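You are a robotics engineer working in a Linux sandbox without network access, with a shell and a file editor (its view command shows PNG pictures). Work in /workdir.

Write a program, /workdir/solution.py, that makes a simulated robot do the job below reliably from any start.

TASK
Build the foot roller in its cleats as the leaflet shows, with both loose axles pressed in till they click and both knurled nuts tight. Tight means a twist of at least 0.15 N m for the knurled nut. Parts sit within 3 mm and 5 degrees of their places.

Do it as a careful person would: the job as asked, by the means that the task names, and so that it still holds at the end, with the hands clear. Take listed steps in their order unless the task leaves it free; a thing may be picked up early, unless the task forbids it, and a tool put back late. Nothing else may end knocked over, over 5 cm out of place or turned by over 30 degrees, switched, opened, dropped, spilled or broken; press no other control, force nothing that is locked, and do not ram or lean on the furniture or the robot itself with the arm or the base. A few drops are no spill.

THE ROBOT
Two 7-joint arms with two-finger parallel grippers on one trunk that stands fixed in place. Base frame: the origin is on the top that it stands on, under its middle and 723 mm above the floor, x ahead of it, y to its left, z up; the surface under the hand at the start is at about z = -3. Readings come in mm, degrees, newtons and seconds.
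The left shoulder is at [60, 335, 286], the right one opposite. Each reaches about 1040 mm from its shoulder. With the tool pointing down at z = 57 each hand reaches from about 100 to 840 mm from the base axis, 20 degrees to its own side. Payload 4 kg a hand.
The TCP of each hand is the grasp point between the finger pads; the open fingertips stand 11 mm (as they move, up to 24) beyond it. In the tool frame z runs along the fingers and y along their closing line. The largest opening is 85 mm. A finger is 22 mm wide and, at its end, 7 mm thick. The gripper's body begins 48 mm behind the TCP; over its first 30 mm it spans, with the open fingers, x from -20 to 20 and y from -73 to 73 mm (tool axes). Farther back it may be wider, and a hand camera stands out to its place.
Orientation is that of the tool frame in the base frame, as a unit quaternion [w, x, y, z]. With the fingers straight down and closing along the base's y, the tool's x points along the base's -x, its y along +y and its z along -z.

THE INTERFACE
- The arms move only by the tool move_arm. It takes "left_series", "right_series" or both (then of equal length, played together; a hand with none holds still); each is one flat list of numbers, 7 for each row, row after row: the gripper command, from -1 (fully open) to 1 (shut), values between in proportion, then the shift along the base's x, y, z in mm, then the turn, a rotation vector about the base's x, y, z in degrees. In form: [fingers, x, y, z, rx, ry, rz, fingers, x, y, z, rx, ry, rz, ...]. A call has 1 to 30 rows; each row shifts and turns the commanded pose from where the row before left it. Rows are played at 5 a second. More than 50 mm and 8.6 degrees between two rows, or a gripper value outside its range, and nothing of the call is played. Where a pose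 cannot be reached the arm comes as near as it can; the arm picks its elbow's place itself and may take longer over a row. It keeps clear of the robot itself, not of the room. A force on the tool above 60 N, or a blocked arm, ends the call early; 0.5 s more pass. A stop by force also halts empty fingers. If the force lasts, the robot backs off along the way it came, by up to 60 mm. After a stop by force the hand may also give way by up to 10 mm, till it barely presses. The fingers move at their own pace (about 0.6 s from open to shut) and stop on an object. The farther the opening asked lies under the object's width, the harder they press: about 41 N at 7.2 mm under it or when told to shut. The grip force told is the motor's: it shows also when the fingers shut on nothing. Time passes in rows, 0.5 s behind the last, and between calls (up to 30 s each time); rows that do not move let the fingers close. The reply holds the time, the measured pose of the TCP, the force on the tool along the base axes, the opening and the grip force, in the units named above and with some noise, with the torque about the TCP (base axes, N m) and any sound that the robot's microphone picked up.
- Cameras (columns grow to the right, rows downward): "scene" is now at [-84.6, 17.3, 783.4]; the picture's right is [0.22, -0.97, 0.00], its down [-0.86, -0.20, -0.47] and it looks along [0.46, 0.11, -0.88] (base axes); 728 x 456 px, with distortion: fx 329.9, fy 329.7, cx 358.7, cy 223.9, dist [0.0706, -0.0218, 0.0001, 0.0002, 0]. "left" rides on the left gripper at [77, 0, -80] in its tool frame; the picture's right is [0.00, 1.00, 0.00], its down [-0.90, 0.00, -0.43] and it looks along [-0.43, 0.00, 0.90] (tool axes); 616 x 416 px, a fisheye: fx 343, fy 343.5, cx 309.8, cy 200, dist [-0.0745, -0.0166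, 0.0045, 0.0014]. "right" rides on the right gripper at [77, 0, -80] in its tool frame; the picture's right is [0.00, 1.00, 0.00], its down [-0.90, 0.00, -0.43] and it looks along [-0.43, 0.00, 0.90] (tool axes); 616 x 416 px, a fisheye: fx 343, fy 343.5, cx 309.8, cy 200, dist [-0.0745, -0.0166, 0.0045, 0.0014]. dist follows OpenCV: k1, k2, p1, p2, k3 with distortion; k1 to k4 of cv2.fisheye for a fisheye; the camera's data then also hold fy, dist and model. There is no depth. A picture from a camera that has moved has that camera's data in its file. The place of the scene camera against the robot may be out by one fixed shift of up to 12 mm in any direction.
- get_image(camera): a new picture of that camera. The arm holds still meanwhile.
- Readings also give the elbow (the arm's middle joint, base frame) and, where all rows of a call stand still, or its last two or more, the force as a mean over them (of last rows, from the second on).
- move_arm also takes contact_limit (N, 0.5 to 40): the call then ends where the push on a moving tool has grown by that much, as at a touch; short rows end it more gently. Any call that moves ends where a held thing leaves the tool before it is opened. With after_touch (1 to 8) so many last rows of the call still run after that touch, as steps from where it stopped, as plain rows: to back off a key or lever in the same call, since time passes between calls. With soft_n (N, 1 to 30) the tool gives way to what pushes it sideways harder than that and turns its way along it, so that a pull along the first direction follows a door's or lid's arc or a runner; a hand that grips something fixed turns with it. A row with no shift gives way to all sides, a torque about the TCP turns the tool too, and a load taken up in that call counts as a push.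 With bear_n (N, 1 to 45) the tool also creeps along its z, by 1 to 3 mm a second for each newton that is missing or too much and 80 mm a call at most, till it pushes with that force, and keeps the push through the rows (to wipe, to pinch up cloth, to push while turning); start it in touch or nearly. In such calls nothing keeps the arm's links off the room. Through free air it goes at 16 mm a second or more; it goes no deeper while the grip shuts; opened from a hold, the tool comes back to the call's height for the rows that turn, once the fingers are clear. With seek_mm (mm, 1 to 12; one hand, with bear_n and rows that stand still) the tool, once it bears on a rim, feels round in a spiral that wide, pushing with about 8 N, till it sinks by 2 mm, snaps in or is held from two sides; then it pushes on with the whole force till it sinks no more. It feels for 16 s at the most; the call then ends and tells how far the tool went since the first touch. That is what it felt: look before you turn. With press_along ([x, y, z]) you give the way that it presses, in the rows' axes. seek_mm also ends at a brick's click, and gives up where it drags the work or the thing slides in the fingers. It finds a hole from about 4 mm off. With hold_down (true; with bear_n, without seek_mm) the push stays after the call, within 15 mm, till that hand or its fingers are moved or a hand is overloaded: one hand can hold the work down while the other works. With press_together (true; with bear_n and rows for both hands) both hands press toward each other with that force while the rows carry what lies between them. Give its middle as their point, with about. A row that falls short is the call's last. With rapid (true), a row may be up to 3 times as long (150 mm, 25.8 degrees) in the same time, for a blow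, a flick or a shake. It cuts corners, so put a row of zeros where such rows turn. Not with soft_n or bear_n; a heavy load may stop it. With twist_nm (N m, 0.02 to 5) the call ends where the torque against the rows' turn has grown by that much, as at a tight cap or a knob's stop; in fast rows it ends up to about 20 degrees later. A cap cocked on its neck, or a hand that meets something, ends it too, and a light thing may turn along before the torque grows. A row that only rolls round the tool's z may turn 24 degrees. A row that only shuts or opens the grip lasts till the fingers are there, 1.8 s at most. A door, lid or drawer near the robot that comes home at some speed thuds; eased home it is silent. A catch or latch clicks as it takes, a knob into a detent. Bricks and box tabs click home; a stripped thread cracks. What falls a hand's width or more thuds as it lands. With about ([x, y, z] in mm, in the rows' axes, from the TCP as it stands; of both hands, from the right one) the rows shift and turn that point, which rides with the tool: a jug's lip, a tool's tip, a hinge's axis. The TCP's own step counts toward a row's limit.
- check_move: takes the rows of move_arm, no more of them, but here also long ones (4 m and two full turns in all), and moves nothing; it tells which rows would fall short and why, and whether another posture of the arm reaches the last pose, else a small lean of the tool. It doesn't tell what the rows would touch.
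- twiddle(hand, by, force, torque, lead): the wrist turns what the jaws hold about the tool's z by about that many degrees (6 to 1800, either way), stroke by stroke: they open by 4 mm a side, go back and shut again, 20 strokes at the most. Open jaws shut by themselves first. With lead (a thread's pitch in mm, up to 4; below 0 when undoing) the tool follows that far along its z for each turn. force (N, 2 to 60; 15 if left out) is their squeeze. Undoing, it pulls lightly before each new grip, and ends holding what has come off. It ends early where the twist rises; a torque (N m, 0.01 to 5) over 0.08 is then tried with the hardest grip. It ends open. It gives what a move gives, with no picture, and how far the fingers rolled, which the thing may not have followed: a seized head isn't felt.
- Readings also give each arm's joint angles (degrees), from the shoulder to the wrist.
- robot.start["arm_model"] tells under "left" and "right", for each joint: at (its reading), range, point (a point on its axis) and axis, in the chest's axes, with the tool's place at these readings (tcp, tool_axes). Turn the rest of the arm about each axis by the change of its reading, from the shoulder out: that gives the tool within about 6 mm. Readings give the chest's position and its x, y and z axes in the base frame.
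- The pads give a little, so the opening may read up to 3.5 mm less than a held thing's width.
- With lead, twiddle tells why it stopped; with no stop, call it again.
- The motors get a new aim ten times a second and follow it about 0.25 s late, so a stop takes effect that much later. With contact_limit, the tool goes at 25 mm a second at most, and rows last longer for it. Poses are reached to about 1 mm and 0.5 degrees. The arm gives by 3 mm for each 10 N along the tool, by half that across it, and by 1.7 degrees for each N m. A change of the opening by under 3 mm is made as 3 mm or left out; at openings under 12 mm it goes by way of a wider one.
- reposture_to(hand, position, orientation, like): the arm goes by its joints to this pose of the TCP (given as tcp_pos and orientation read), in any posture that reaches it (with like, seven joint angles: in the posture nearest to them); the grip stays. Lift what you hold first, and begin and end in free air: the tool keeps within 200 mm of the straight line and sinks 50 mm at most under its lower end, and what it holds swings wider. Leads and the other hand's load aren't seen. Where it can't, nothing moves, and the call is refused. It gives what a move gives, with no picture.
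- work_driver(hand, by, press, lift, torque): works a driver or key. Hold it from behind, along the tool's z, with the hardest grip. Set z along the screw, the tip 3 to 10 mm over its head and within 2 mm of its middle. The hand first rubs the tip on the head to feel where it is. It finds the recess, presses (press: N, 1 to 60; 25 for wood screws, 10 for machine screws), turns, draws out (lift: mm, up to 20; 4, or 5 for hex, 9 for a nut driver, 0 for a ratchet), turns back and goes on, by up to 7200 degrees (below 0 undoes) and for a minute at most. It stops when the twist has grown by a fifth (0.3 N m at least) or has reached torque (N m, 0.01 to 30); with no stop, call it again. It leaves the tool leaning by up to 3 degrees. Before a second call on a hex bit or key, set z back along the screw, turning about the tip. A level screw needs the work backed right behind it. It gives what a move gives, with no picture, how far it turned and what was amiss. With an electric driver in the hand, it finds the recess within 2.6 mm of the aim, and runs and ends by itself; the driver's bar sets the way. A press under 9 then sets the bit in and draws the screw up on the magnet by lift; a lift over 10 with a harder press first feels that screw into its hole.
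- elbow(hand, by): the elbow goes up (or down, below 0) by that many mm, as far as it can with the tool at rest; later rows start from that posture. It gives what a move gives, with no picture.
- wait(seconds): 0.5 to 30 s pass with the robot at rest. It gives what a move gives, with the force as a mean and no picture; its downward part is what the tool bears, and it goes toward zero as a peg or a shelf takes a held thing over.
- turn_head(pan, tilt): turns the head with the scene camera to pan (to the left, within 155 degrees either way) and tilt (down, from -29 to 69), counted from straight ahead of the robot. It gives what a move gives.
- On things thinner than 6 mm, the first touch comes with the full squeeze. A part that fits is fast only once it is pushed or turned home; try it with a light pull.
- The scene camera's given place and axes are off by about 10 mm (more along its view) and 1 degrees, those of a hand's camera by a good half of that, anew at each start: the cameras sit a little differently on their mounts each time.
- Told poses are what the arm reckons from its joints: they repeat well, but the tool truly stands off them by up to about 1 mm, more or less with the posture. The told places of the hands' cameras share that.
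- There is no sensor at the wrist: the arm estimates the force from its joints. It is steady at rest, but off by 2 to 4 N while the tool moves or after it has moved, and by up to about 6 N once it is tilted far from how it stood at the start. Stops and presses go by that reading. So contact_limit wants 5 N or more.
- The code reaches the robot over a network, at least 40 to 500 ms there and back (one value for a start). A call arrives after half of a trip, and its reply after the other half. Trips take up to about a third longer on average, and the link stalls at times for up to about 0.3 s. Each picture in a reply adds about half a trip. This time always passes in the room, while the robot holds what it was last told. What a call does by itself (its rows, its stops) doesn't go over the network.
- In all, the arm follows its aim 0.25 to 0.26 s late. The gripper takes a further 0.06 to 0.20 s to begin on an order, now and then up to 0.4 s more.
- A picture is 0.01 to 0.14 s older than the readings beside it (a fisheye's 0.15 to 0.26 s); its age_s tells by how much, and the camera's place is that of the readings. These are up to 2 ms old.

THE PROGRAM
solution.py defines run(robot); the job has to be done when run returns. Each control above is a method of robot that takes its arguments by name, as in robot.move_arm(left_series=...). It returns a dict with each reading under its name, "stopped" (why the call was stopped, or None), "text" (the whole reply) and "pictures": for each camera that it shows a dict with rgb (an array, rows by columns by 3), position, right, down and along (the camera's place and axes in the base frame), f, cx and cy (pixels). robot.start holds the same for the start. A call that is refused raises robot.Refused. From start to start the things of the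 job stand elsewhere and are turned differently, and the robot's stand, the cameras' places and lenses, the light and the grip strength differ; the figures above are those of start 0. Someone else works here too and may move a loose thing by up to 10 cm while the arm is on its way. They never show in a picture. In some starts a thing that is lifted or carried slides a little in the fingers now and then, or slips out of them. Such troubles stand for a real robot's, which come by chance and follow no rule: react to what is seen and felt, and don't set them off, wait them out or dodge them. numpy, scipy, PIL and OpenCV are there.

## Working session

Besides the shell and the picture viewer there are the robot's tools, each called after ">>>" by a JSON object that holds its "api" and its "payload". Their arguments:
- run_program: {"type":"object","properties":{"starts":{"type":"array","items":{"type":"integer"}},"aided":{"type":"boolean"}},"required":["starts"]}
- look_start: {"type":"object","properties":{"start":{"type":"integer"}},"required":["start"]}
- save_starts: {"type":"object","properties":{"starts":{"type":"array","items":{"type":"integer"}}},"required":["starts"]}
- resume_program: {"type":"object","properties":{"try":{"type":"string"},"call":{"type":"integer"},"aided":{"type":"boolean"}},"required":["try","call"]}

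Start 0 reads:
clock: 0.0
left_tcp_pos: [451.9, 507.7, 317.4]
left_orientation: [0.0, 0.0, 1.0, 0.0]
left_wrist_force: [0.0, 0.0, 0.0]
left_torque: [0.0, 0.0, 0.0]
left_grip_width: 85.2
left_finger_force: 0.1
left_joint angles: [1.5, 18.4, 36.6, 85.4, -11.0, 79.8, -144.4]
left_elbow: [196.9, 333.1, 684.0]
right_tcp_pos: [374.2, 41.2, 331.5]
right_orientation: [0.001, 0.0, 1.0, 0.001]
right_wrist_force: [0.0, 0.0, 0.0]
right_torque: [0.0, 0.0, 0.0]
right_grip_width: 85.2
right_finger_force: 0.0
right_joint angles: [49.7, 24.2, 0.2, 71.0, -0.1, 84.7, 130.4]
right_elbow: [176.0, -202.0, 670.0]
chest position: [-0.0, -0.0, 285.8]
chest axes: [[1.0, 0.0, 0.0], [0.0, 1.0, 0.0], [0.0, 0.0, 1.0]]
head pan, tilt: [12.9, 61.8]
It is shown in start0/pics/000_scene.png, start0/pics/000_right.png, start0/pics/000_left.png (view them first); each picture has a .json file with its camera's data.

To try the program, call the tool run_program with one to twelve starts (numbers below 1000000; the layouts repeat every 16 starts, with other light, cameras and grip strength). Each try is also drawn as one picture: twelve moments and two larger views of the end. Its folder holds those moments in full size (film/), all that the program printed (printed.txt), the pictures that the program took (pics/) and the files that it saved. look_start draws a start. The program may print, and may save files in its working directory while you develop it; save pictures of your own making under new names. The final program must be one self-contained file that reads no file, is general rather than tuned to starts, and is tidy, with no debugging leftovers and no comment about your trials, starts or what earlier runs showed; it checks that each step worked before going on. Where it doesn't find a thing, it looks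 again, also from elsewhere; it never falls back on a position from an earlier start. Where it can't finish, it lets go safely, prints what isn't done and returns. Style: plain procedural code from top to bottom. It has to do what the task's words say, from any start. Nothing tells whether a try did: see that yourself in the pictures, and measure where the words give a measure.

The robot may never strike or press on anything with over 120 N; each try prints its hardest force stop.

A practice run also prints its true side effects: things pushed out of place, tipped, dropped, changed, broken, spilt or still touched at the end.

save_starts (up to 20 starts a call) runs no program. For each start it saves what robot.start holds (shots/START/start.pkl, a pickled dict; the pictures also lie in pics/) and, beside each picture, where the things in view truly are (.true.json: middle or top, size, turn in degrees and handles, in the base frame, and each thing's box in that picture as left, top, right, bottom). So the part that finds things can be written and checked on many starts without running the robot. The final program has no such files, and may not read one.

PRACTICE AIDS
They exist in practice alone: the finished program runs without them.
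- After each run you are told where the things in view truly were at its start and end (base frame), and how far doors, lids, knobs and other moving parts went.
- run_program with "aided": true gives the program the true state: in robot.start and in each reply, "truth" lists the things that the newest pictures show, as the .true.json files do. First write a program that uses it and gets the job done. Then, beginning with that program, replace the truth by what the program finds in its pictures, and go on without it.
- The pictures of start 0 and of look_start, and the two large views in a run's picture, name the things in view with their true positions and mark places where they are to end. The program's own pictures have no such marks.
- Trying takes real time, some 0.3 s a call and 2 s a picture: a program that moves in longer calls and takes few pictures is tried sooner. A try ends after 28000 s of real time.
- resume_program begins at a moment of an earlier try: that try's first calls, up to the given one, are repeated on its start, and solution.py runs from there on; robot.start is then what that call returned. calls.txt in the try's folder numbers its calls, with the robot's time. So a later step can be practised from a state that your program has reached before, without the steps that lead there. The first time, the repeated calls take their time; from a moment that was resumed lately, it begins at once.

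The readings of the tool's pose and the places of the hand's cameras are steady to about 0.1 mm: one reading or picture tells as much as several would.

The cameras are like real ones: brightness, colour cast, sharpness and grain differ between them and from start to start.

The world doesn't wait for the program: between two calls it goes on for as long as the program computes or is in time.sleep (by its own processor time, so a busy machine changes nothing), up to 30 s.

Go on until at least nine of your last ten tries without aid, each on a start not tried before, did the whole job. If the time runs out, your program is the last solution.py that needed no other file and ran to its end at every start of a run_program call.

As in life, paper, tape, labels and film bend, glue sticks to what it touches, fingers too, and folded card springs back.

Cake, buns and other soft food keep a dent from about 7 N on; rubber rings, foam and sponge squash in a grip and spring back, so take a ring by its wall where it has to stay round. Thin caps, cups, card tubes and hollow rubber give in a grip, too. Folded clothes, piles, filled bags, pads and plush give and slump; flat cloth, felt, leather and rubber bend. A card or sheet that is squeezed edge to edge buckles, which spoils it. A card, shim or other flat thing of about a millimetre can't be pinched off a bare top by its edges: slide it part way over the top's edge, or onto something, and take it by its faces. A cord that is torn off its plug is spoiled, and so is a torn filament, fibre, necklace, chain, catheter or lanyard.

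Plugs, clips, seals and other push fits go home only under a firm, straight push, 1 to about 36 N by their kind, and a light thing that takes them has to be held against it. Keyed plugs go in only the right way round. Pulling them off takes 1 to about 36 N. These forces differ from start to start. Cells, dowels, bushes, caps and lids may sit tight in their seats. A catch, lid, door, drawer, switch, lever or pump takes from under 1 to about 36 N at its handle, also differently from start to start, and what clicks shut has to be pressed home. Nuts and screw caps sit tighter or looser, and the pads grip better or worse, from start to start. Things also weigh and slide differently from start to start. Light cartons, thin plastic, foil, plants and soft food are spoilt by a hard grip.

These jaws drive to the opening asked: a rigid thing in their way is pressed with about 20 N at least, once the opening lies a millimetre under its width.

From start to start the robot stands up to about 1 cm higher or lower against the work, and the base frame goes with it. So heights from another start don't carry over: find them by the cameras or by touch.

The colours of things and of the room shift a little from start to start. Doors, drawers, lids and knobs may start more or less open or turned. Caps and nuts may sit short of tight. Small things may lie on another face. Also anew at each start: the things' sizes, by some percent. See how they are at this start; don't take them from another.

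```bash
cd /workdir; ls -laR . | head -50; cat start0/pics/*.json; nproc; free -g
```

```text
.:
total 16
drwxr-xr-x  4 agent agent 4096 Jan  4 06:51 .
drwxr-xr-x 22 root  root  4096 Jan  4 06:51 ..
drwxr-xr-x  2 agent agent 4096 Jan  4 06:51 pics
drwxr-xr-x  3 agent agent 4096 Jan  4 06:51 start0

./pics:
total 8
drwxr-xr-x 2 agent agent 4096 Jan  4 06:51 .
drwxr-xr-x 4 agent agent 4096 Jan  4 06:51 ..

./start0:
total 12
drwxr-xr-x 3 agent agent 4096 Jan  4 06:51 .
drwxr-xr-x 4 agent agent 4096 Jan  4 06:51 ..
drwxr-xr-x 2 agent agent 4096 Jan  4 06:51 pics

./start0/pics:
total 1260
drwxr-xr-x 2 agent agent   4096 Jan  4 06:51 .
drwxr-xr-x 3 agent agent   4096 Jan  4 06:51 ..
-rw-r--r-- 1 agent agent    269 Jan  1  1970 000_left.json
-rw-r--r-- 1 agent agent 391622 Jan  1  1970 000_left.png
-rw-r--r-- 1 agent agent    267 Jan  1  1970 000_right.json
-rw-r--r-- 1 agent agent 396621 Jan  1  1970 000_right.png
-rw-r--r-- 1 agent agent    272 Jan  1  1970 000_scene.json
-rw-r--r-- 1 agent agent 476147 Jan  1  1970 000_scene.png
{"position": [375.8, 508.0, 398.7], "right": [-0.0007, 1.0, 0.0005], "down": [0.9021, 0.0004, 0.4317], "along": [0.4317, 0.0008, -0.9021], "f": 343.0, "cx": 309.8, "cy": 200.0, "fy": 343.5, "dist": [-0.0745, -0.0166, 0.0045, 0.0014], "model": "fisheye", "age_s": 0.176}{"position": [297.6, 40.9, 411.7], "right": [0.0004, 1.0, 0.001], "down": [0.9018, -0.0007, 0.4323], "along": [0.4323, 0.0008, -0.9018], "f": 343.0, "cx": 309.8, "cy": 200.0, "fy": 343.5, "dist": [-0.0745, -0.0166, 0.0045, 0.0014], "model": "fisheye", "age_s": 0.189}{"position": [-84.6, 17.3, 783.4], "right": [0.2234, -0.9747, 0.0], "down": [-0.8592, -0.1969, -0.4723], "along": [0.4603, 0.1055, -0.8815], "f": 329.9, "cx": 358.7, "cy": 223.9, "fy": 329.7, "dist": [0.0706, -0.0218, 0.0001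, 0.0002, 0], "model": "radial", "age_s": 0.021}2
               total        used        free      shared  buff/cache   available
Mem:               3           0           3           0           0           3
Swap:              0           0           0
```

View /workdir/start0/pics/000_scene.png

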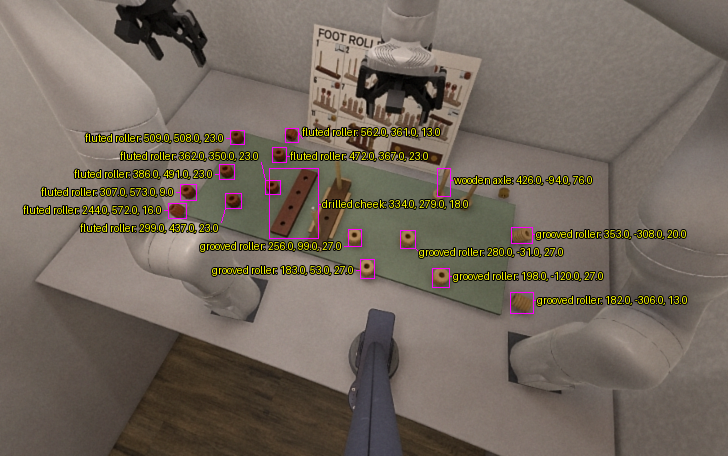

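View /workdir/start0/pics/000_right.png

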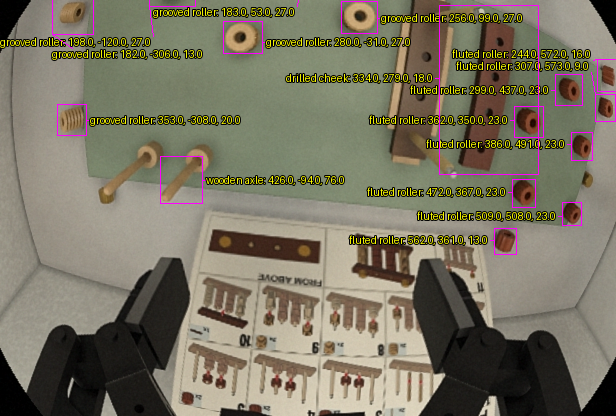

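View /workdir/start0/pics/000_left.png

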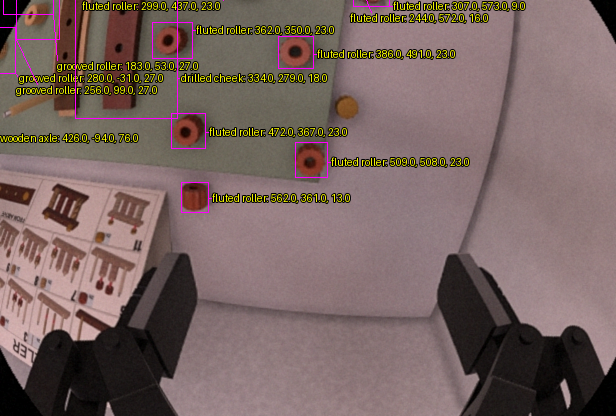

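>>> {"api": "save_starts", "payload": {"starts": [0,1,2,3,4,5,6,7,8,9,10,11,12,13,14,15,16,17,18,19]}}

```text
shots/0: start.pkl, pics/000_scene.true.json, pics/000_right.true.json, pics/000_left.true.json
shots/1: start.pkl, pics/000_scene.true.json, pics/000_right.true.json, pics/000_left.true.json
shots/2: start.pkl, pics/000_scene.true.json, pics/000_right.true.json, pics/000_left.true.json
shots/3: start.pkl, pics/000_scene.true.json, pics/000_right.true.json, pics/000_left.true.json
shots/4: start.pkl, pics/000_scene.true.json, pics/000_right.true.json, pics/000_left.true.json
shots/5: start.pkl, pics/000_scene.true.json, pics/000_right.true.json, pics/000_left.true.json
shots/6: start.pkl, pics/000_scene.true.json, pics/000_right.true.json, pics/000_left.true.json
shots/7: start.pkl, pics/000_scene.true.json, pics/000_right.true.json, pics/000_left.true.json
shots/8: start.pkl, pics/000_scene.true.json, pics/000_right.true.json, pics/000_left.true.json
shots/9: start.pkl, pics/000_scene.true.json, pics/000_right.true.json, pics/000_left.true.json
shots/10: start.pkl, pics/000_scene.true.json, pics/000_right.true.json, pics/000_left.true.json
shots/11: start.pkl, pics/000_scene.true.json, pics/000_right.true.json, pics/000_left.true.json
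shots/12: start.pkl, pics/000_scene.true.json, pics/000_right.true.json, pics/000_left.true.json
shots/13: start.pkl, pics/000_scene.true.json, pics/000_right.true.json, pics/000_left.true.json
shots/14: start.pkl, pics/000_scene.true.json, pics/000_right.true.json, pics/000_left.true.json
shots/15: start.pkl, pics/000_scene.true.json, pics/000_right.true.json, pics/000_left.true.json
shots/16: start.pkl, pics/000_scene.true.json, pics/000_right.true.json, pics/000_left.true.json
shots/17: start.pkl, pics/000_scene.true.json, pics/000_right.true.json, pics/000_left.true.json
shots/18: start.pkl, pics/000_scene.true.json, pics/000_right.true.json, pics/000_left.true.json
shots/19: start.pkl, pics/000_scene.true.json, pics/000_right.true.json, pics/000_left.true.json
```

```bash
cd /workdir; ls shots/0 shots/0/pics; cat shots/0/pics/000_scene.true.json; echo; python3 -c "
import pickle
d=pickle.load(open('shots/0/start.pkl','rb'))
for k,v in d.items():
    if k=='pictures':
        for c,p in v.items(): print(c,{a:(b if a!='rgb' else b.shape) for a,b in p.items()})
    else: print(k,repr(v))
"; python3 -V; python3 -c "import cv2,scipy,numpy;print(cv2.__version__,scipy.__version__,numpy.__version__)"; pip list 2>/dev/null
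```

```text
shots/0:
pics
start.pkl

shots/0/pics:
000_left.json
000_left.png
000_left.true.json
000_right.json
000_right.png
000_right.true.json
000_scene.json
000_scene.png
000_scene.true.json
{"time_s": 0.0, "things": [{"name": "fluted roller", "centre": [307.0, 573.0, 9.0], "size": [35.0, 33.0, 26.0], "yaw": -11.0, "tilt": 0, "foot_top_z": [-3.0, 22.0], "box": [180, 184, 196, 200]}, {"name": "fluted roller", "centre": [299.0, 437.0, 23.0], "size": [35.0, 33.0, 26.0], "yaw": -97.0, "tilt": 0, "foot_top_z": [10.0, 36.0], "box": [225, 193, 241, 208]}, {"name": "fluted roller", "centre": [362.0, 350.0, 23.0], "size": [35.0, 33.0, 26.0], "yaw": 83.0, "tilt": 0, "foot_top_z": [10.0, 36.0], "box": [265, 180, 280, 194]}, {"name": "fluted roller", "centre": [244.0, 572.0, 16.0], "size": [35.0, 33.0, 26.0], "yaw": -178.0, "tilt": 28, "foot_top_z": [-3.0, 35.0], "box": [168, 203, 186, 218]}, {"name": "fluted roller", "centre": [386.0, 491.0, 23.0], "size": [35.0, 33.0, 26.0], "yaw": -152.0, "tilt": 0, "foot_top_z": [10.0, 36.0], "box": [219, 164, 234, 179]}, {"name": "fluted roller", "centre": [509.0, 508.0, 23.0], "size": [35.0, 33.0, 26.0], "yaw": -157.0, "tilt": 0, "foot_top_z": [10.0, 36.0], "box": [230, 130, 244, 144]}, {"name": "fluted roller", "centre": [562.0, 361.0, 13.0], "size": [35.0, 33.0, 26.0], "yaw": -96.0, "tilt": 90, "foot_top_z": [-10.0, 36.0], "box": [285, 128, 298, 142]}, {"name": "fluted roller", "centre": [472.0, 367.0, 23.0], "size": [35.0, 33.0, 26.0], "yaw": 41.0, "tilt": 0, "foot_top_z": [10.0, 36.0], "box": [272, 147, 286, 162]}, {"name": "grooved roller", "centre": [183.0, 53.0, 27.0], "size": [35.0, 33.0, 35.0], "yaw": 60.0, "tilt": 0, "foot_top_z": [10.0, 44.0], "box": [360, 259, 374, 278]}, {"name": "grooved roller", "centre": [280.0, -31.0, 27.0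], "size": [35.0, 33.0, 35.0], "yaw": 73.0, "tilt": 0, "foot_top_z": [10.0, 44.0], "box": [400, 230, 415, 248]}, {"name": "grooved roller", "centre": [198.0, -120.0, 27.0], "size": [35.0, 33.0, 35.0], "yaw": -109.0, "tilt": 0, "foot_top_z": [10.0, 44.0], "box": [432, 268, 449, 287]}, {"name": "grooved roller", "centre": [256.0, 99.0, 27.0], "size": [35.0, 33.0, 35.0], "yaw": 16.0, "tilt": 0, "foot_top_z": [10.0, 44.0], "box": [348, 229, 361, 246]}, {"name": "grooved roller", "centre": [182.0, -306.0, 13.0], "size": [35.0, 33.0, 35.0], "yaw": -18.0, "tilt": 90, "foot_top_z": [-10.0, 36.0], "box": [510, 292, 533, 313]}, {"name": "grooved roller", "centre": [353.0, -308.0, 20.0], "size": [35.0, 33.0, 35.0], "yaw": -140.0, "tilt": 27, "foot_top_z": [-6.0, 46.0], "box": [511, 227, 532, 243]}, {"name": "drilled cheek", "centre": [334.0, 279.0, 18.0], "size": [207.0, 46.0, 15.0], "yaw": -7.0, "tilt": 0, "foot_top_z": [10.0, 25.0], "box": [269, 168, 318, 238]}, {"name": "wooden axle", "centre": [426.0, -94.0, 76.0], "size": [12.0, 12.0, 131.0], "yaw": -97.0, "tilt": 0, "foot_top_z": [10.0, 141.0], "box": [437, 168, 450, 196]}]}
stopped None
text 'clock: 0.0\nleft_tcp_pos: [451.9, 507.7, 317.4]\nleft_orientation: [0.0, 0.0, 1.0, 0.0]\nleft_wrist_force: [0.0, 0.0, 0.0]\nleft_torque: [0.0, 0.0, 0.0]\nleft_grip_width: 85.2\nleft_finger_force: 0.1\nleft_joint angles: [1.5, 18.4, 36.6, 85.4, -11.0, 79.8, -144.4]\nleft_elbow: [196.9, 333.1, 684.0]\nright_tcp_pos: [374.2, 41.2, 331.5]\nright_orientation: [0.001, 0.0, 1.0, 0.001]\nright_wrist_force: [0.0, 0.0, 0.0]\nright_torque: [0.0, 0.0, 0.0]\nright_grip_width: 85.2\nright_finger_force: 0.0\nright_joint angles: [49.7, 24.2, 0.2, 71.0, -0.1, 84.7, 130.4]\nright_elbow: [176.0, -202.0, 670.0]\nchest position: [-0.0, -0.0, 285.8]\nchest axes: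 [[1.0, 0.0, 0.0], [0.0, 1.0, 0.0], [0.0, 0.0, 1.0]]\nhead pan, tilt: [12.9, 61.8]'
clock 0.0
left_tcp_pos [451.9, 507.7, 317.4]
left_orientation [0.0, 0.0, 1.0, 0.0]
left_wrist_force [0.0, 0.0, 0.0]
left_torque [0.0, 0.0, 0.0]
left_grip_width 85.2
left_finger_force 0.1
left_joint angles [1.5, 18.4, 36.6, 85.4, -11.0, 79.8, -144.4]
left_elbow [196.9, 333.1, 684.0]
right_tcp_pos [374.2, 41.2, 331.5]
right_orientation [0.001, 0.0, 1.0, 0.001]
right_wrist_force [0.0, 0.0, 0.0]
right_torque [0.0, 0.0, 0.0]
right_grip_width 85.2
right_finger_force 0.0
right_joint angles [49.7, 24.2, 0.2, 71.0, -0.1, 84.7, 130.4]
right_elbow [176.0, -202.0, 670.0]
chest position [-0.0, -0.0, 285.8]
chest axes [[1.0, 0.0, 0.0], [0.0, 1.0, 0.0], [0.0, 0.0, 1.0]]
head pan, tilt [12.9, 61.8]
scene {'position': array([-84.6,  17.3, 783.4]), 'right': array([ 0.2234, -0.9747,  0.    ]), 'down': array([-0.8592, -0.1969, -0.4723]), 'along': array([ 0.4603,  0.1055, -0.8815]), 'f': 329.9, 'cx': 358.7, 'cy': 223.9, 'fy': 329.7, 'dist': array([ 0.0706, -0.0218,  0.0001,  0.0002,  0.    ]), 'model': 'radial', 'age_s': 0.021, 'rgb': (456, 728, 3)}
right {'position': array([297.6,  40.9, 411.7]), 'right': array([4.e-04, 1.e+00, 1.e-03]), 'down': array([ 9.018e-01, -7.000e-04,  4.323e-01]), 'along': array([ 4.323e-01,  8.000e-04, -9.018e-01]), 'f': 343.0, 'cx': 309.8, 'cy': 200.0, 'fy': 343.5, 'dist': array([-0.0745, -0.0166,  0.0045,  0.0014]), 'model': 'fisheye', 'age_s': 0.189, 'rgb': (416, 616, 3)}
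left {'position': array([375.8, 508. , 398.7]), 'right': array([-7.e-04,  1.e+00,  5.e-04]), 'down': array([9.021e-01, 4.000e-04, 4.317e-01]), 'along': array([ 4.317e-01,  8.000e-04, -9.021e-01]), 'f': 343.0, 'cx': 309.8, 'cy': 200.0, 'fy': 343.5, 'dist': array([-0.0745, -0.0166,  0.0045,  0.0014]), 'model': 'fisheye', 'age_s': 0.176, 'rgb': (416, 616, 3)}
arm_model {'left': {'at': [1.52, 18.44, 36.6, 85.42, -11.03, 79.76, -144.41], 'range': [[-175.0, 175.0], [-126.0, 126.0], [-175.0, 175.0], [2.0, 145.0], [-175.0, 175.0], [-117.0, 117.0], [-175.0, 175.0]], 'point': [[60.0, 330.0, -128.3], [60.1, 335.4, 0.0], [126.8, 340.0, 199.6], [196.8, 333.0, 398.0], [367.0, 447.3, 359.8], [451.9, 507.8, 341.0], [452.0, 507.8, 173.6]], 'axis': [[0.0, 0.0, -1.0], [0.0266, 0.9996, 0.0], [0.3162, -0.0084, 0.9487], [-0.5441, 0.8176, 0.1886], [0.7999, 0.5733, -0.1774], [-0.5824, 0.8129, 0.0003], [0.0001, 0.0004, -1.0]], 'slides': [False, False, False, False, False, False, False], 'tcp': [452.0, 507.8, 31.5], 'tool_axes': [[-1.0, -0.0007, -0.0001], [-0.0007, 1.0, 0.0004], [0.0001, 0.0004, -1.0]]}, 'right': {'at': [49.72, 24.23, 0.19, 70.97, -0.08, 84.71, 130.45], 'range': [[-175.0, 175.0], [-126.0, 126.0], [-175.0, 175.0], [2.0, 145.0], [-175.0, 175.0], [-117.0, 117.0], [-175.0, 175.0]], 'point': [[60.0, -330.0, -128.3], [64.1, -333.5, 0.0], [124.8, -271.7, 191.9], [175.8, -201.7, 383.7], [305.6, -39.7, 364.8], [373.9, 40.7, 355.2], [374.0, 41.0, 187.8]], 'axis': [[0.0, 0.0, 1.0], [-0.7628, 0.6466, 0.0], [-0.2653, -0.3131, -0.9119], [-0.7609, 0.6488, -0.0013], [-0.6463, -0.7577, 0.0906], [-0.7608, 0.6489, 0.0001], [-0.001, -0.0013, 1.0]], 'slides': [False, False, False, False, False, False, False], 'tcp': [374.1, 41.2, 45.7], 'tool_axes': [[-1.0, 0.0003, -0.001], [0.0003, 1.0, 0.0013], [0.001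, 0.0013, -1.0]]}}
Python 3.13.15
4.12.0 1.16.1 2.3.5
```

```bash
cd /workdir; mkdir -p v; python3 -c "
from PIL import Image
for g in range(4):
    im=Image.new('RGB',(728*2,456*2))
    for i in range(4):
        im.paste(Image.open(f'shots/{g*4+i}/pics/000_scene.png'),((i%2)*728,(i//2)*456))
    im.save(f'v/m{g}.png')
"
```

```text
(no output)
```

View /workdir/v/m0.png

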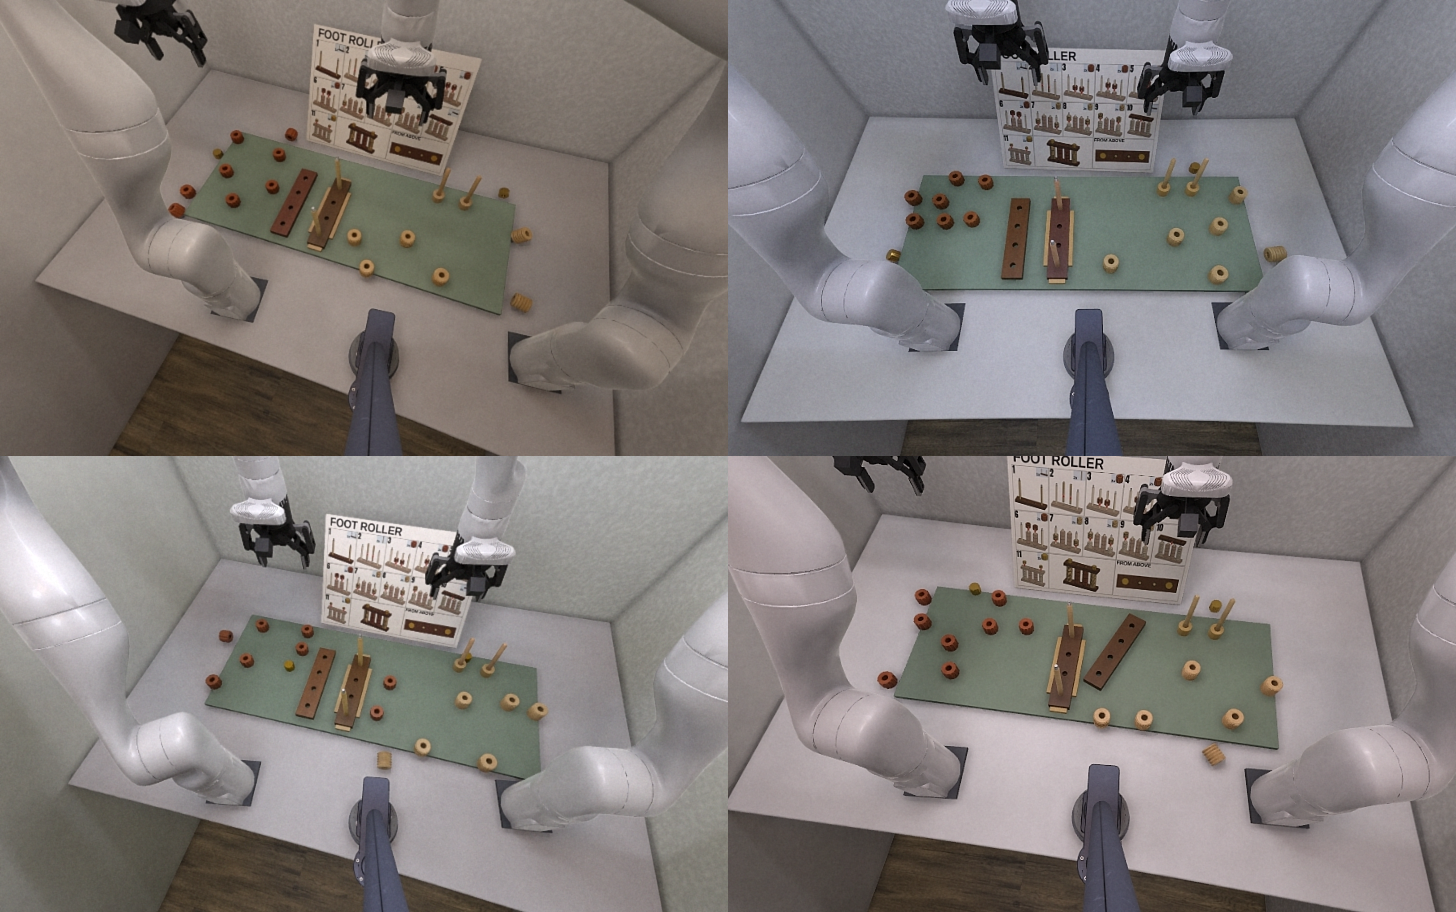

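View /workdir/v/m1.png

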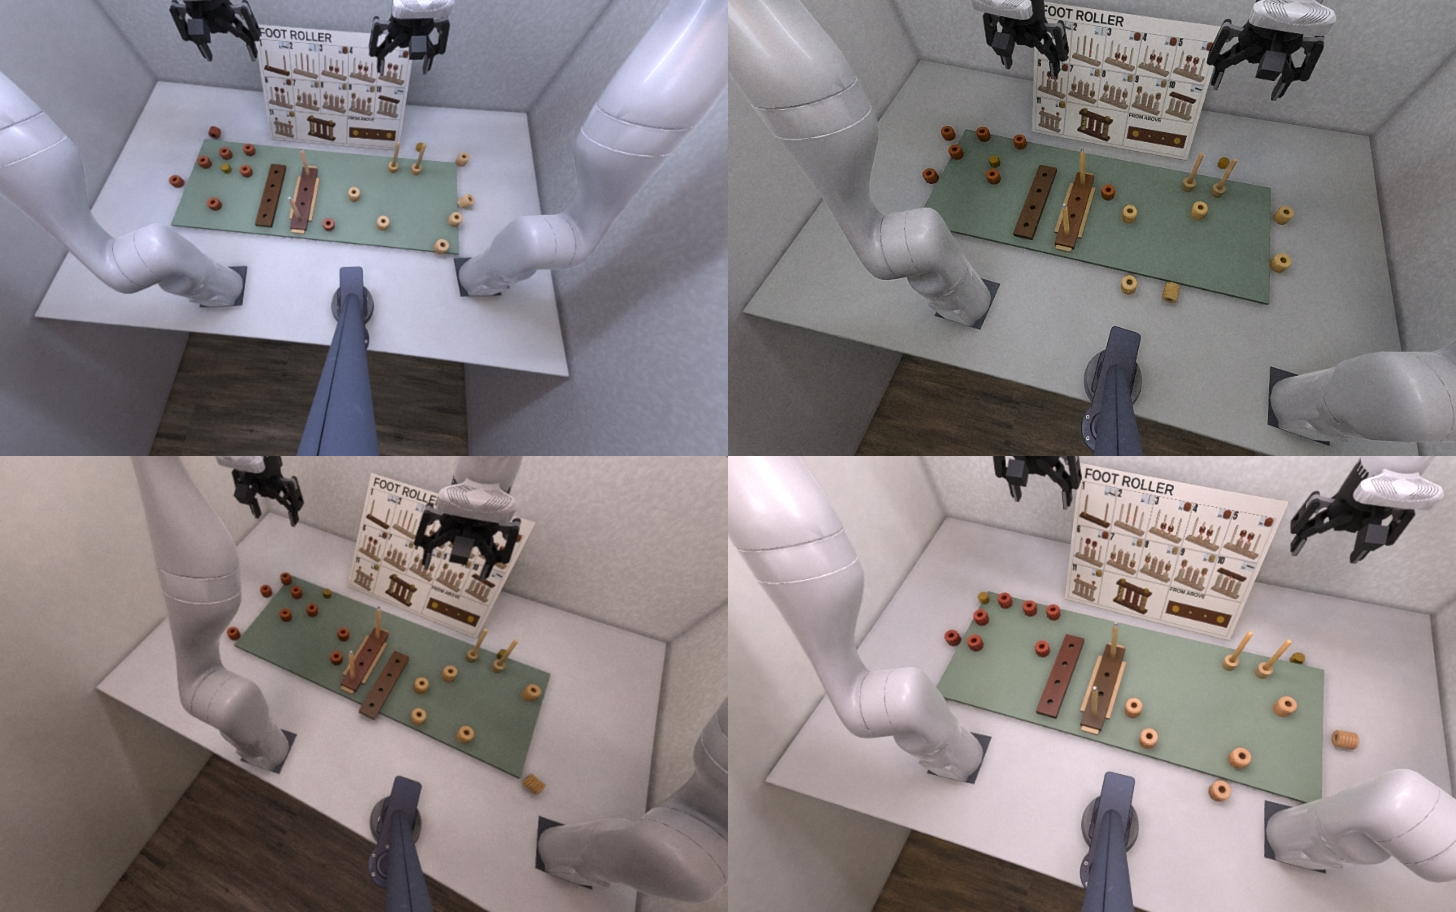

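View /workdir/v/m2.png

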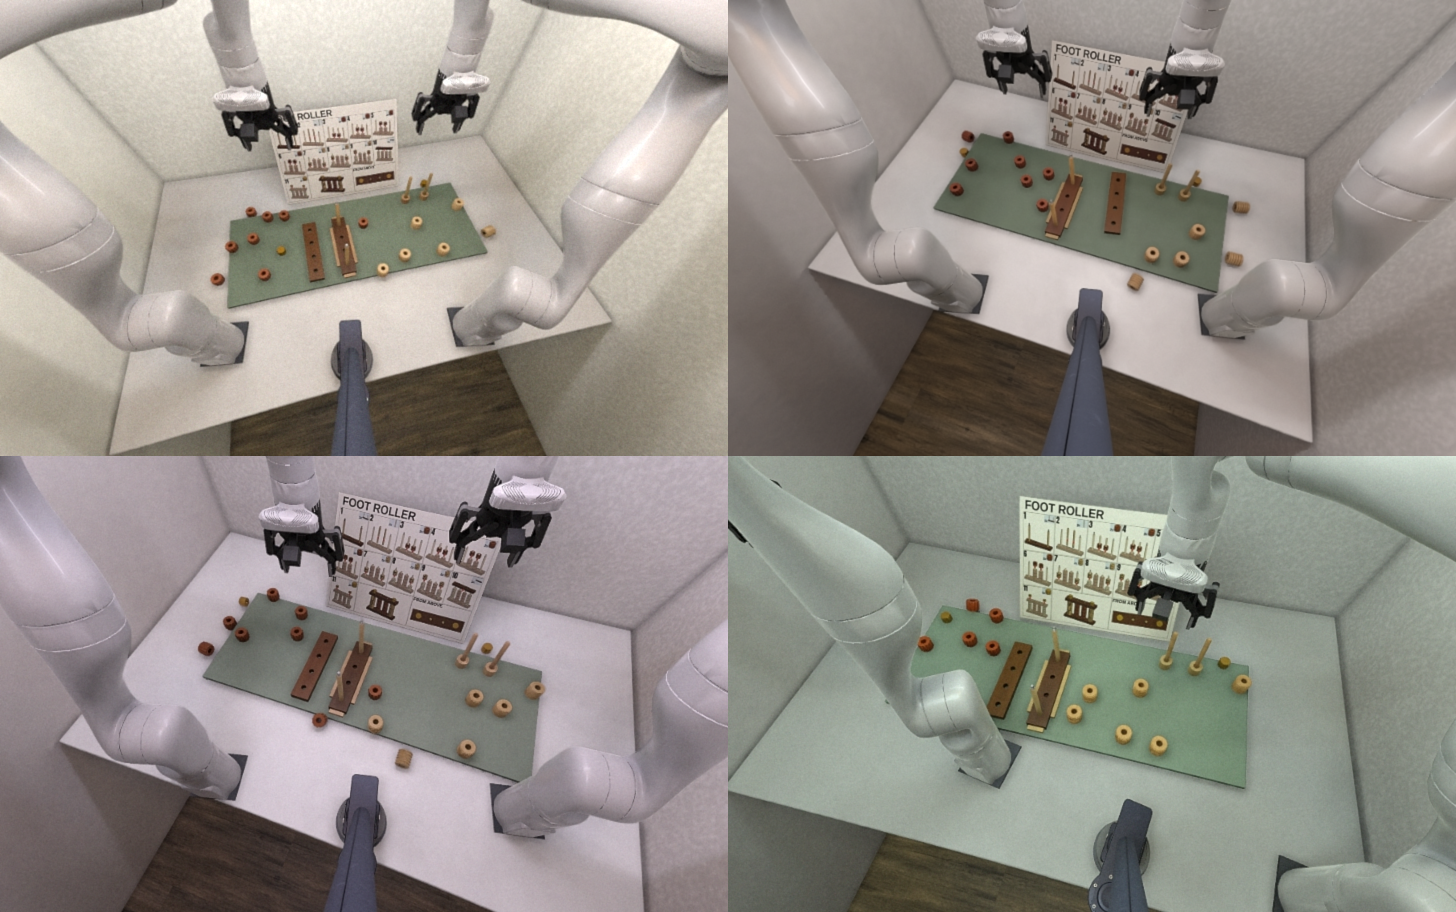

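View /workdir/v/m3.png

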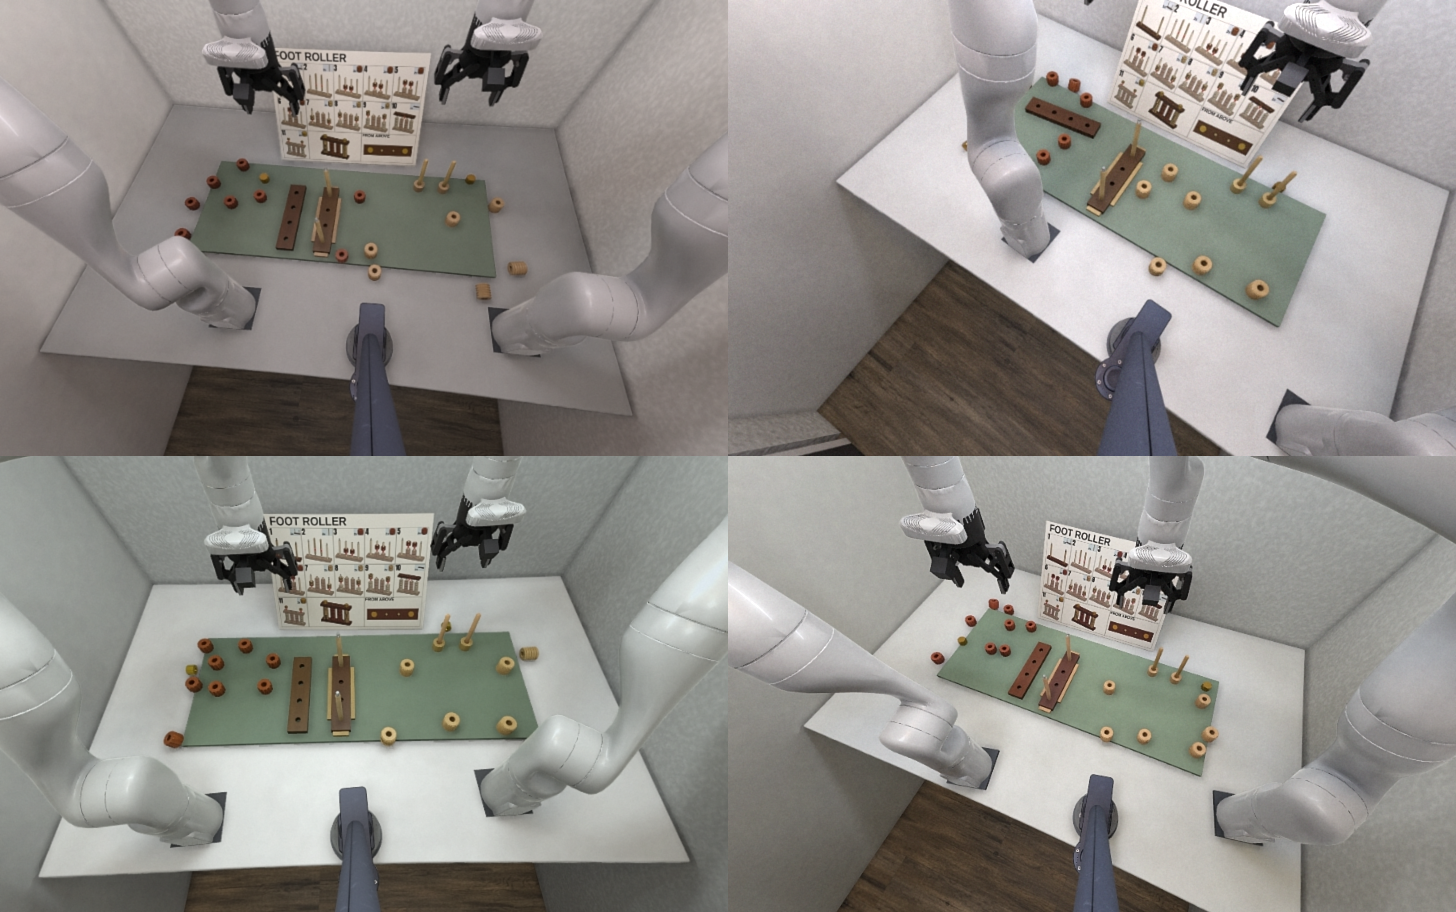

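```bash
cd /workdir; cat > lst.py <<'E'
import json,sys
for s in range(20):
    seen={}
    for c in ('scene','left','right'):
        for t in json.load(open(f'shots/{s}/pics/000_{c}.true.json'))['things']:
            seen[(t['name'],tuple(t['centre']))]=t
    print('start',s, {n:[t['size'] for k,t in seen.items() if k[0]==n][0] for n in sorted(set(k[0] for k in seen))})
    print('   ',' '.join(f"{t['name'][0]}({t['centre'][0]:.0f},{t['centre'][1]:.0f},{t['centre'][2]:.0f}{';t'+str(t['tilt']) if t['tilt'] else ''}{';y'+str(t['yaw']) if t['name'][0]=='d' else ''})" for k,t in sorted(seen.items())))
E
python3 lst.py
```

```text
start 0 {'drilled cheek': [207.0, 46.0, 15.0], 'fluted roller': [35.0, 33.0, 26.0], 'grooved roller': [35.0, 33.0, 35.0], 'wooden axle': [12.0, 12.0, 131.0]}
    d(334,279,18;y-7.0) f(244,572,16;t28) f(299,437,23) f(307,573,9) f(362,350,23) f(386,491,23) f(472,367,23) f(509,508,23) f(562,361,13;t90) g(182,-306,13;t90) g(183,53,27) g(198,-120,27) g(256,99,27) g(280,-31,27) g(353,-308,20;t27) w(426,-94,76)
start 1 {'drilled cheek': [216.0, 48.0, 16.0], 'fluted roller': [36.0, 34.0, 27.0], 'grooved roller': [36.0, 34.0, 36.0], 'wooden axle': [12.0, 12.0, 137.0]}
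    d(273,176,21;y-1.0) f(173,486,16;t90) f(314,356,26) f(315,430,26) f(319,292,26) f(372,378,26) f(383,449,26) f(432,272,26) f(444,350,26) g(169,-297,31) g(197,-53,31) g(227,-446,16;t90) g(265,-213,31) g(294,-321,31) g(384,-387,31) w(409,-200,81)
start 2 {'drilled cheek': [215.0, 48.0, 16.0], 'fluted roller': [36.0, 34.0, 27.0], 'grooved roller': [36.0, 34.0, 36.0], 'wooden axle': [12.0, 12.0, 136.0]}
    d(338,174,14;y-9.0) f(253,5,19) f(314,451,19) f(345,-26,19) f(389,380,19) f(439,231,19) f(476,468,9;t90) f(504,225,19) f(515,364,19) g(135,-20,9;t90) g(145,-257,24) g(169,-109,24) g(286,-397,24) g(304,-217,24) g(307,-333,24) w(415,-217,74)
start 3 {'drilled cheek': [205.0, 46.0, 15.0], 'fluted roller': [34.0, 33.0, 26.0], 'grooved roller': [34.0, 33.0, 34.0], 'wooden axle': [11.0, 11.0, 130.0]}
    d(360,-13,12;y-28.0) f(253,487,4) f(280,350,17) f(350,368,17) f(401,284,17) f(402,444,17) f(407,200,17) f(482,468,4) f(484,277,17) g(135,-219,7;t90) g(190,9,21) g(192,-77,21) g(208,-259,21) g(289,-346,21) g(315,-179,21) w(429,-170,69)
start 4 {'drilled cheek': [202.0, 45.0, 15.0], 'fluted roller': [34.0, 32.0, 25.0], 'grooved roller': [34.0, 32.0, 34.0], 'wooden axle': [11.0, 11.0, 128.0]}
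    d(324,229,11;y-8.0) f(219,60,17) f(295,384,17) f(381,512,3) f(404,308,17) f(438,435,17) f(469,376,17) f(481,307,17) f(559,427,7;t90) g(142,-244,21) g(216,-92,21) g(220,-295,21) g(280,-340,13;t24) g(310,-14,21) g(428,-356,8) w(404,-137,68)
start 5 {'drilled cheek': [200.0, 44.0, 15.0], 'fluted roller': [33.0, 32.0, 25.0], 'grooved roller': [33.0, 32.0, 33.0], 'wooden axle': [11.0, 11.0, 127.0]}
    d(327,277,19;y3.0) f(185,553,11) f(322,554,11) f(358,400,24) f(396,118,24) f(401,520,24) f(461,577,11) f(476,479,24) f(480,378,24) g(188,15,15) g(197,-74,14;t90) g(331,-284,15) g(349,54,28) g(404,-97,28) g(456,-285,15) w(474,-63,75)
start 6 {'drilled cheek': [200.0, 45.0, 15.0], 'fluted roller': [33.0, 32.0, 25.0], 'grooved roller': [33.0, 32.0, 33.0], 'wooden axle': [11.0, 11.0, 127.0]}
    d(306,115,19;y170.0) f(330,572,11) f(337,260,24) f(416,270,24) f(428,452,24) f(469,386,24) f(504,555,11) f(517,457,24) f(558,510,24) g(173,-261,15;t90) g(231,-101,28) g(240,12,28) g(324,26,28) g(380,-34,28) g(388,-232,28) w(455,-80,75)
start 7 {'drilled cheek': [206.0, 46.0, 15.0], 'fluted roller': [34.0, 33.0, 26.0], 'grooved roller': [34.0, 33.0, 34.0], 'wooden axle': [11.0, 11.0, 131.0]}
    d(285,171,19;y-4.0) f(185,476,14;t90) f(318,390,24) f(327,454,10) f(337,231,24) f(390,402,24) f(444,294,24) f(445,234,24) f(453,362,24) g(108,-193,15) g(175,-43,28) g(177,-223,28) g(235,-2,28) g(269,-427,14;t90) g(309,-307,28) w(395,-195,76)
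start 8 {'drilled cheek': [203.0, 45.0, 15.0], 'fluted roller': [34.0, 32.0, 25.0], 'grooved roller': [34.0, 32.0, 34.0], 'wooden axle': [11.0, 11.0, 129.0]}
    d(316,108,11;y9.0) f(241,249,17) f(242,388,3) f(342,362,17) f(367,299,17) f(407,-60,17) f(451,263,17) f(452,208,17) f(482,326,3) g(231,-106,21) g(276,-181,21) g(290,-306,21) g(355,-478,7;t90) g(394,-240,21) g(461,-398,21) w(501,-220,68)
start 9 {'drilled cheek': [212.0, 47.0, 16.0], 'fluted roller': [35.0, 34.0, 26.0], 'grooved roller': [35.0, 34.0, 35.0], 'wooden axle': [12.0, 12.0, 134.0]}
    d(369,-53,13;y177.0) f(333,165,19) f(365,433,19) f(416,228,19) f(450,164,19) f(460,412,19) f(488,262,19) f(584,460,9;t90) f(586,320,19) g(127,-116,9;t90) g(197,-236,23) g(203,-157,23) g(218,-383,9;t90) g(284,-285,23) g(386,-426,9;t90) w(424,-187,73)
start 10 {'drilled cheek': [212.0, 47.0, 16.0], 'fluted roller': [35.0, 34.0, 26.0], 'grooved roller': [35.0, 34.0, 35.0], 'wooden axle': [12.0, 12.0, 134.0]}
    d(370,163,18;y-13.0) f(215,125,17;t29) f(303,-3,24) f(390,469,14;t90) f(440,380,24) f(461,231,24) f(486,432,10) f(537,233,24) f(595,329,24) g(143,-84,14;t90) g(178,-224,28) g(215,-11,28) g(291,-315,28) g(312,-250,28) g(351,-400,28) w(422,-226,78)
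start 11 {'drilled cheek': [212.0, 47.0, 16.0], 'fluted roller': [35.0, 34.0, 26.0], 'grooved roller': [35.0, 34.0, 35.0], 'wooden axle': [12.0, 12.0, 134.0]}
    d(256,385,15;y8.0) f(180,533,20) f(190,465,20) f(190,683,10;t90) f(262,633,20) f(317,466,20) f(319,536,20) f(416,512,20) f(428,596,13;t30) g(219,75,25) g(224,-4,25) g(224,197,25) g(287,184,25) g(347,77,25) g(450,-143,25) w(445,42,74)
start 12 {'drilled cheek': [202.0, 45.0, 15.0], 'fluted roller': [34.0, 32.0, 25.0], 'grooved roller': [34.0, 32.0, 34.0], 'wooden axle': [11.0, 11.0, 128.0]}
    d(317,239,19;y-1.0) f(207,86,24) f(240,521,11) f(338,529,11) f(345,416,24) f(371,339,24) f(392,54,24) f(408,484,24) f(478,416,24) g(147,-270,14;t90) g(172,-2,15) g(215,-360,14;t90) g(226,11,28) g(337,-204,28) g(399,-331,15) w(444,-115,76)
start 13 {'drilled cheek': [210.0, 47.0, 16.0], 'fluted roller': [35.0, 33.0, 26.0], 'grooved roller': [35.0, 33.0, 35.0], 'wooden axle': [12.0, 12.0, 133.0]}
    d(380,482,21;y-80.0) f(244,437,26) f(257,634,19;t29) f(316,425,26) f(326,659,16;t90) f(414,645,13) f(464,462,26) f(470,588,26) f(495,528,19;t27) g(170,47,17) g(225,-29,31) g(246,-147,31) g(313,178,31) g(356,67,31) g(392,152,31) w(460,-2,80)
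start 14 {'drilled cheek': [215.0, 48.0, 16.0], 'fluted roller': [36.0, 34.0, 27.0], 'grooved roller': [36.0, 34.0, 36.0], 'wooden axle': [12.0, 12.0, 136.0]}
    d(340,116,21;y-4.0) f(243,413,20;t28) f(364,206,27) f(368,327,27) f(386,386,27) f(442,188,27) f(449,338,27) f(498,266,27) f(507,373,27) g(200,-93,31) g(204,-374,31) g(224,-246,31) g(369,-421,31) g(386,-165,31) g(411,-503,17;t90) w(456,-264,82)
start 15 {'drilled cheek': [204.0, 45.0, 15.0], 'fluted roller': [34.0, 32.0, 25.0], 'grooved roller': [34.0, 32.0, 34.0], 'wooden axle': [11.0, 11.0, 129.0]}
    d(373,264,12;y-12.0) f(364,564,4) f(421,408,17) f(423,362,17) f(527,379,17) f(530,520,4) f(534,307,17) f(603,409,4) f(616,467,10;t25) g(201,3,21) g(202,-237,21) g(213,-98,21) g(252,-271,21) g(345,15,21) g(349,-255,21) w(431,-109,69)
start 16 {'drilled cheek': [207.0, 46.0, 15.0], 'fluted roller': [35.0, 33.0, 26.0], 'grooved roller': [35.0, 33.0, 35.0], 'wooden axle': [12.0, 12.0, 131.0]}
    d(334,279,18;y-7.0) f(244,569,16;t34) f(299,437,23) f(307,573,9) f(362,350,23) f(386,491,23) f(472,367,23) f(509,508,23) f(557,361,13;t90) g(183,-313,13;t90) g(183,53,27) g(198,-120,27) g(256,99,27) g(280,-31,27) g(355,-308,20;t27) w(426,-94,76)
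start 17 {'drilled cheek': [216.0, 48.0, 16.0], 'fluted roller': [36.0, 34.0, 27.0], 'grooved roller': [36.0, 34.0, 36.0], 'wooden axle': [12.0, 12.0, 137.0]}
    d(273,176,21;y-1.0) f(164,490,16;t90) f(314,356,26) f(315,430,26) f(319,292,26) f(372,378,26) f(383,449,26) f(432,272,26) f(444,350,26) g(169,-297,31) g(197,-53,31) g(226,-449,16;t90) g(265,-213,31) g(294,-321,31) g(384,-387,31) w(409,-200,81)
start 18 {'drilled cheek': [215.0, 48.0, 16.0], 'fluted roller': [36.0, 34.0, 27.0], 'grooved roller': [36.0, 34.0, 36.0], 'wooden axle': [12.0, 12.0, 136.0]}
    d(338,174,14;y-9.0) f(253,5,19) f(314,451,19) f(345,-26,19) f(389,380,19) f(439,231,19) f(474,465,9;t90) f(504,225,19) f(515,364,19) g(131,-20,9;t90) g(145,-257,24) g(169,-109,24) g(286,-397,24) g(304,-217,24) g(307,-333,24) w(415,-217,74)
start 19 {'drilled cheek': [205.0, 46.0, 15.0], 'fluted roller': [34.0, 33.0, 26.0], 'grooved roller': [34.0, 33.0, 34.0], 'wooden axle': [11.0, 11.0, 130.0]}
    d(360,-13,12;y-28.0) f(253,487,4) f(280,350,17) f(350,368,17) f(401,284,17) f(402,444,17) f(407,200,17) f(482,468,4) f(484,277,17) g(132,-220,7;t90) g(190,9,21) g(192,-77,21) g(208,-259,21) g(289,-346,21) g(315,-179,21) w(429,-170,69)
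```

```bash
cd /workdir; mkdir -p dev; cat > dev/base0.py <<'E'
import numpy as np, cv2, pickle, time
from scipy.spatial.transform import Rotation as Rot
S={}
def pose(h):
    r=S['r']; q=r[h+'_orientation']
    return np.array(r[h+'_tcp_pos'],float), Rot.from_quat([q[1],q[2],q[3],q[0]]).as_matrix()
def down(yaw=0,pitch=0):
    return Rot.from_euler('z',yaw,degrees=True).as_matrix()@Rot.from_euler('y',-pitch,degrees=True).as_matrix()@np.diag([-1.,1,-1])
def go(h,p,R=None,g=None,step=45,**kw):
    p0,R0=pose(h)
    if R is None: R=R0
    if g is not None: S[h]=g
    g=S.get(h,-1)
    d=np.array(p,float)-p0; w=np.degrees(Rot.from_matrix(R@R0.T).as_rotvec())
    n=max(1,int(np.ceil(max(np.linalg.norm(d)/step,np.linalg.norm(w)/8))))
    rows=[[g,*(d/n),*(w/n)]]*n
    while rows:
        t=time.time()
        S['r']=S['robot'].move_arm(**{h+'_series':[float(x) for r in rows[:30] for x in r]},**kw); rows=rows[30:]
        print('go',h,np.round(p,1),'->',S['r'][h+'_tcp_pos'],S['r']['stopped'],list(S['r'].get('pictures',{})),round(time.time()-t,2),S['r']['clock'],S['r'][h+'_joint angles'],S['r'][h+'_wrist_force'])
        if S['r']['stopped']: break
    return S['r']
def snap(c,name):
    t=time.time()
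    r=S['robot'].get_image(camera=c)
    p=r['pictures'][c]
    pickle.dump((p,{k:v for k,v in S['r'].items() if k!='pictures'},r.get('truth')),open(name+'.pkl','wb'))
    cv2.imwrite(name+'.png',p['rgb'][:,:,::-1])
    print('snap',name,round(time.time()-t,2),[k for k in r])
    return p
E
cat dev/base0.py > solution.py; cat >> solution.py <<'E'
def run(robot):
    S['robot']=robot; S['r']=robot.start
    go('right',[400,100,330],down(0,35)); print(S['r']['text']); snap('right','leaf0')
    for i,(y,z) in enumerate([(210,290),(110,290),(0,290),(0,215),(110,215),(210,215)]):
        go('right',[540,y,z],down(0,35)); snap('right',f'leaf{i+1}')
    go('right',[400,150,300],down(0,0)); snap('right','fix0')
    go('right',[330,170,220],down(0,0)); snap('right','fix1')
    go('right',[330,130,220],down(90,0)); snap('right','fix2')
    go('right',[330,70,150],down(90,30)); snap('right','fix3')
    go('right',[330,-100,220],down(0,0)); 
    go('right',[380,-130,200],down(0,10)); snap('right','ax0')
    go('right',[450,-270,200],down(0,0)); snap('right','nut0')
    go('right',[480,-270,80],down(-40,0)); snap('right','nut1')
    go('right',[400,-270,250],down(0,0))
    go('left',[440,545,80],down(0,0)); snap('left','nut2')
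    go('left',[250,570,80],down(0,0)); snap('left','tilt')
    go('left',[440,545,250],down(0,0))
    snap('scene','sc')
E
```

```text
(no output)
```

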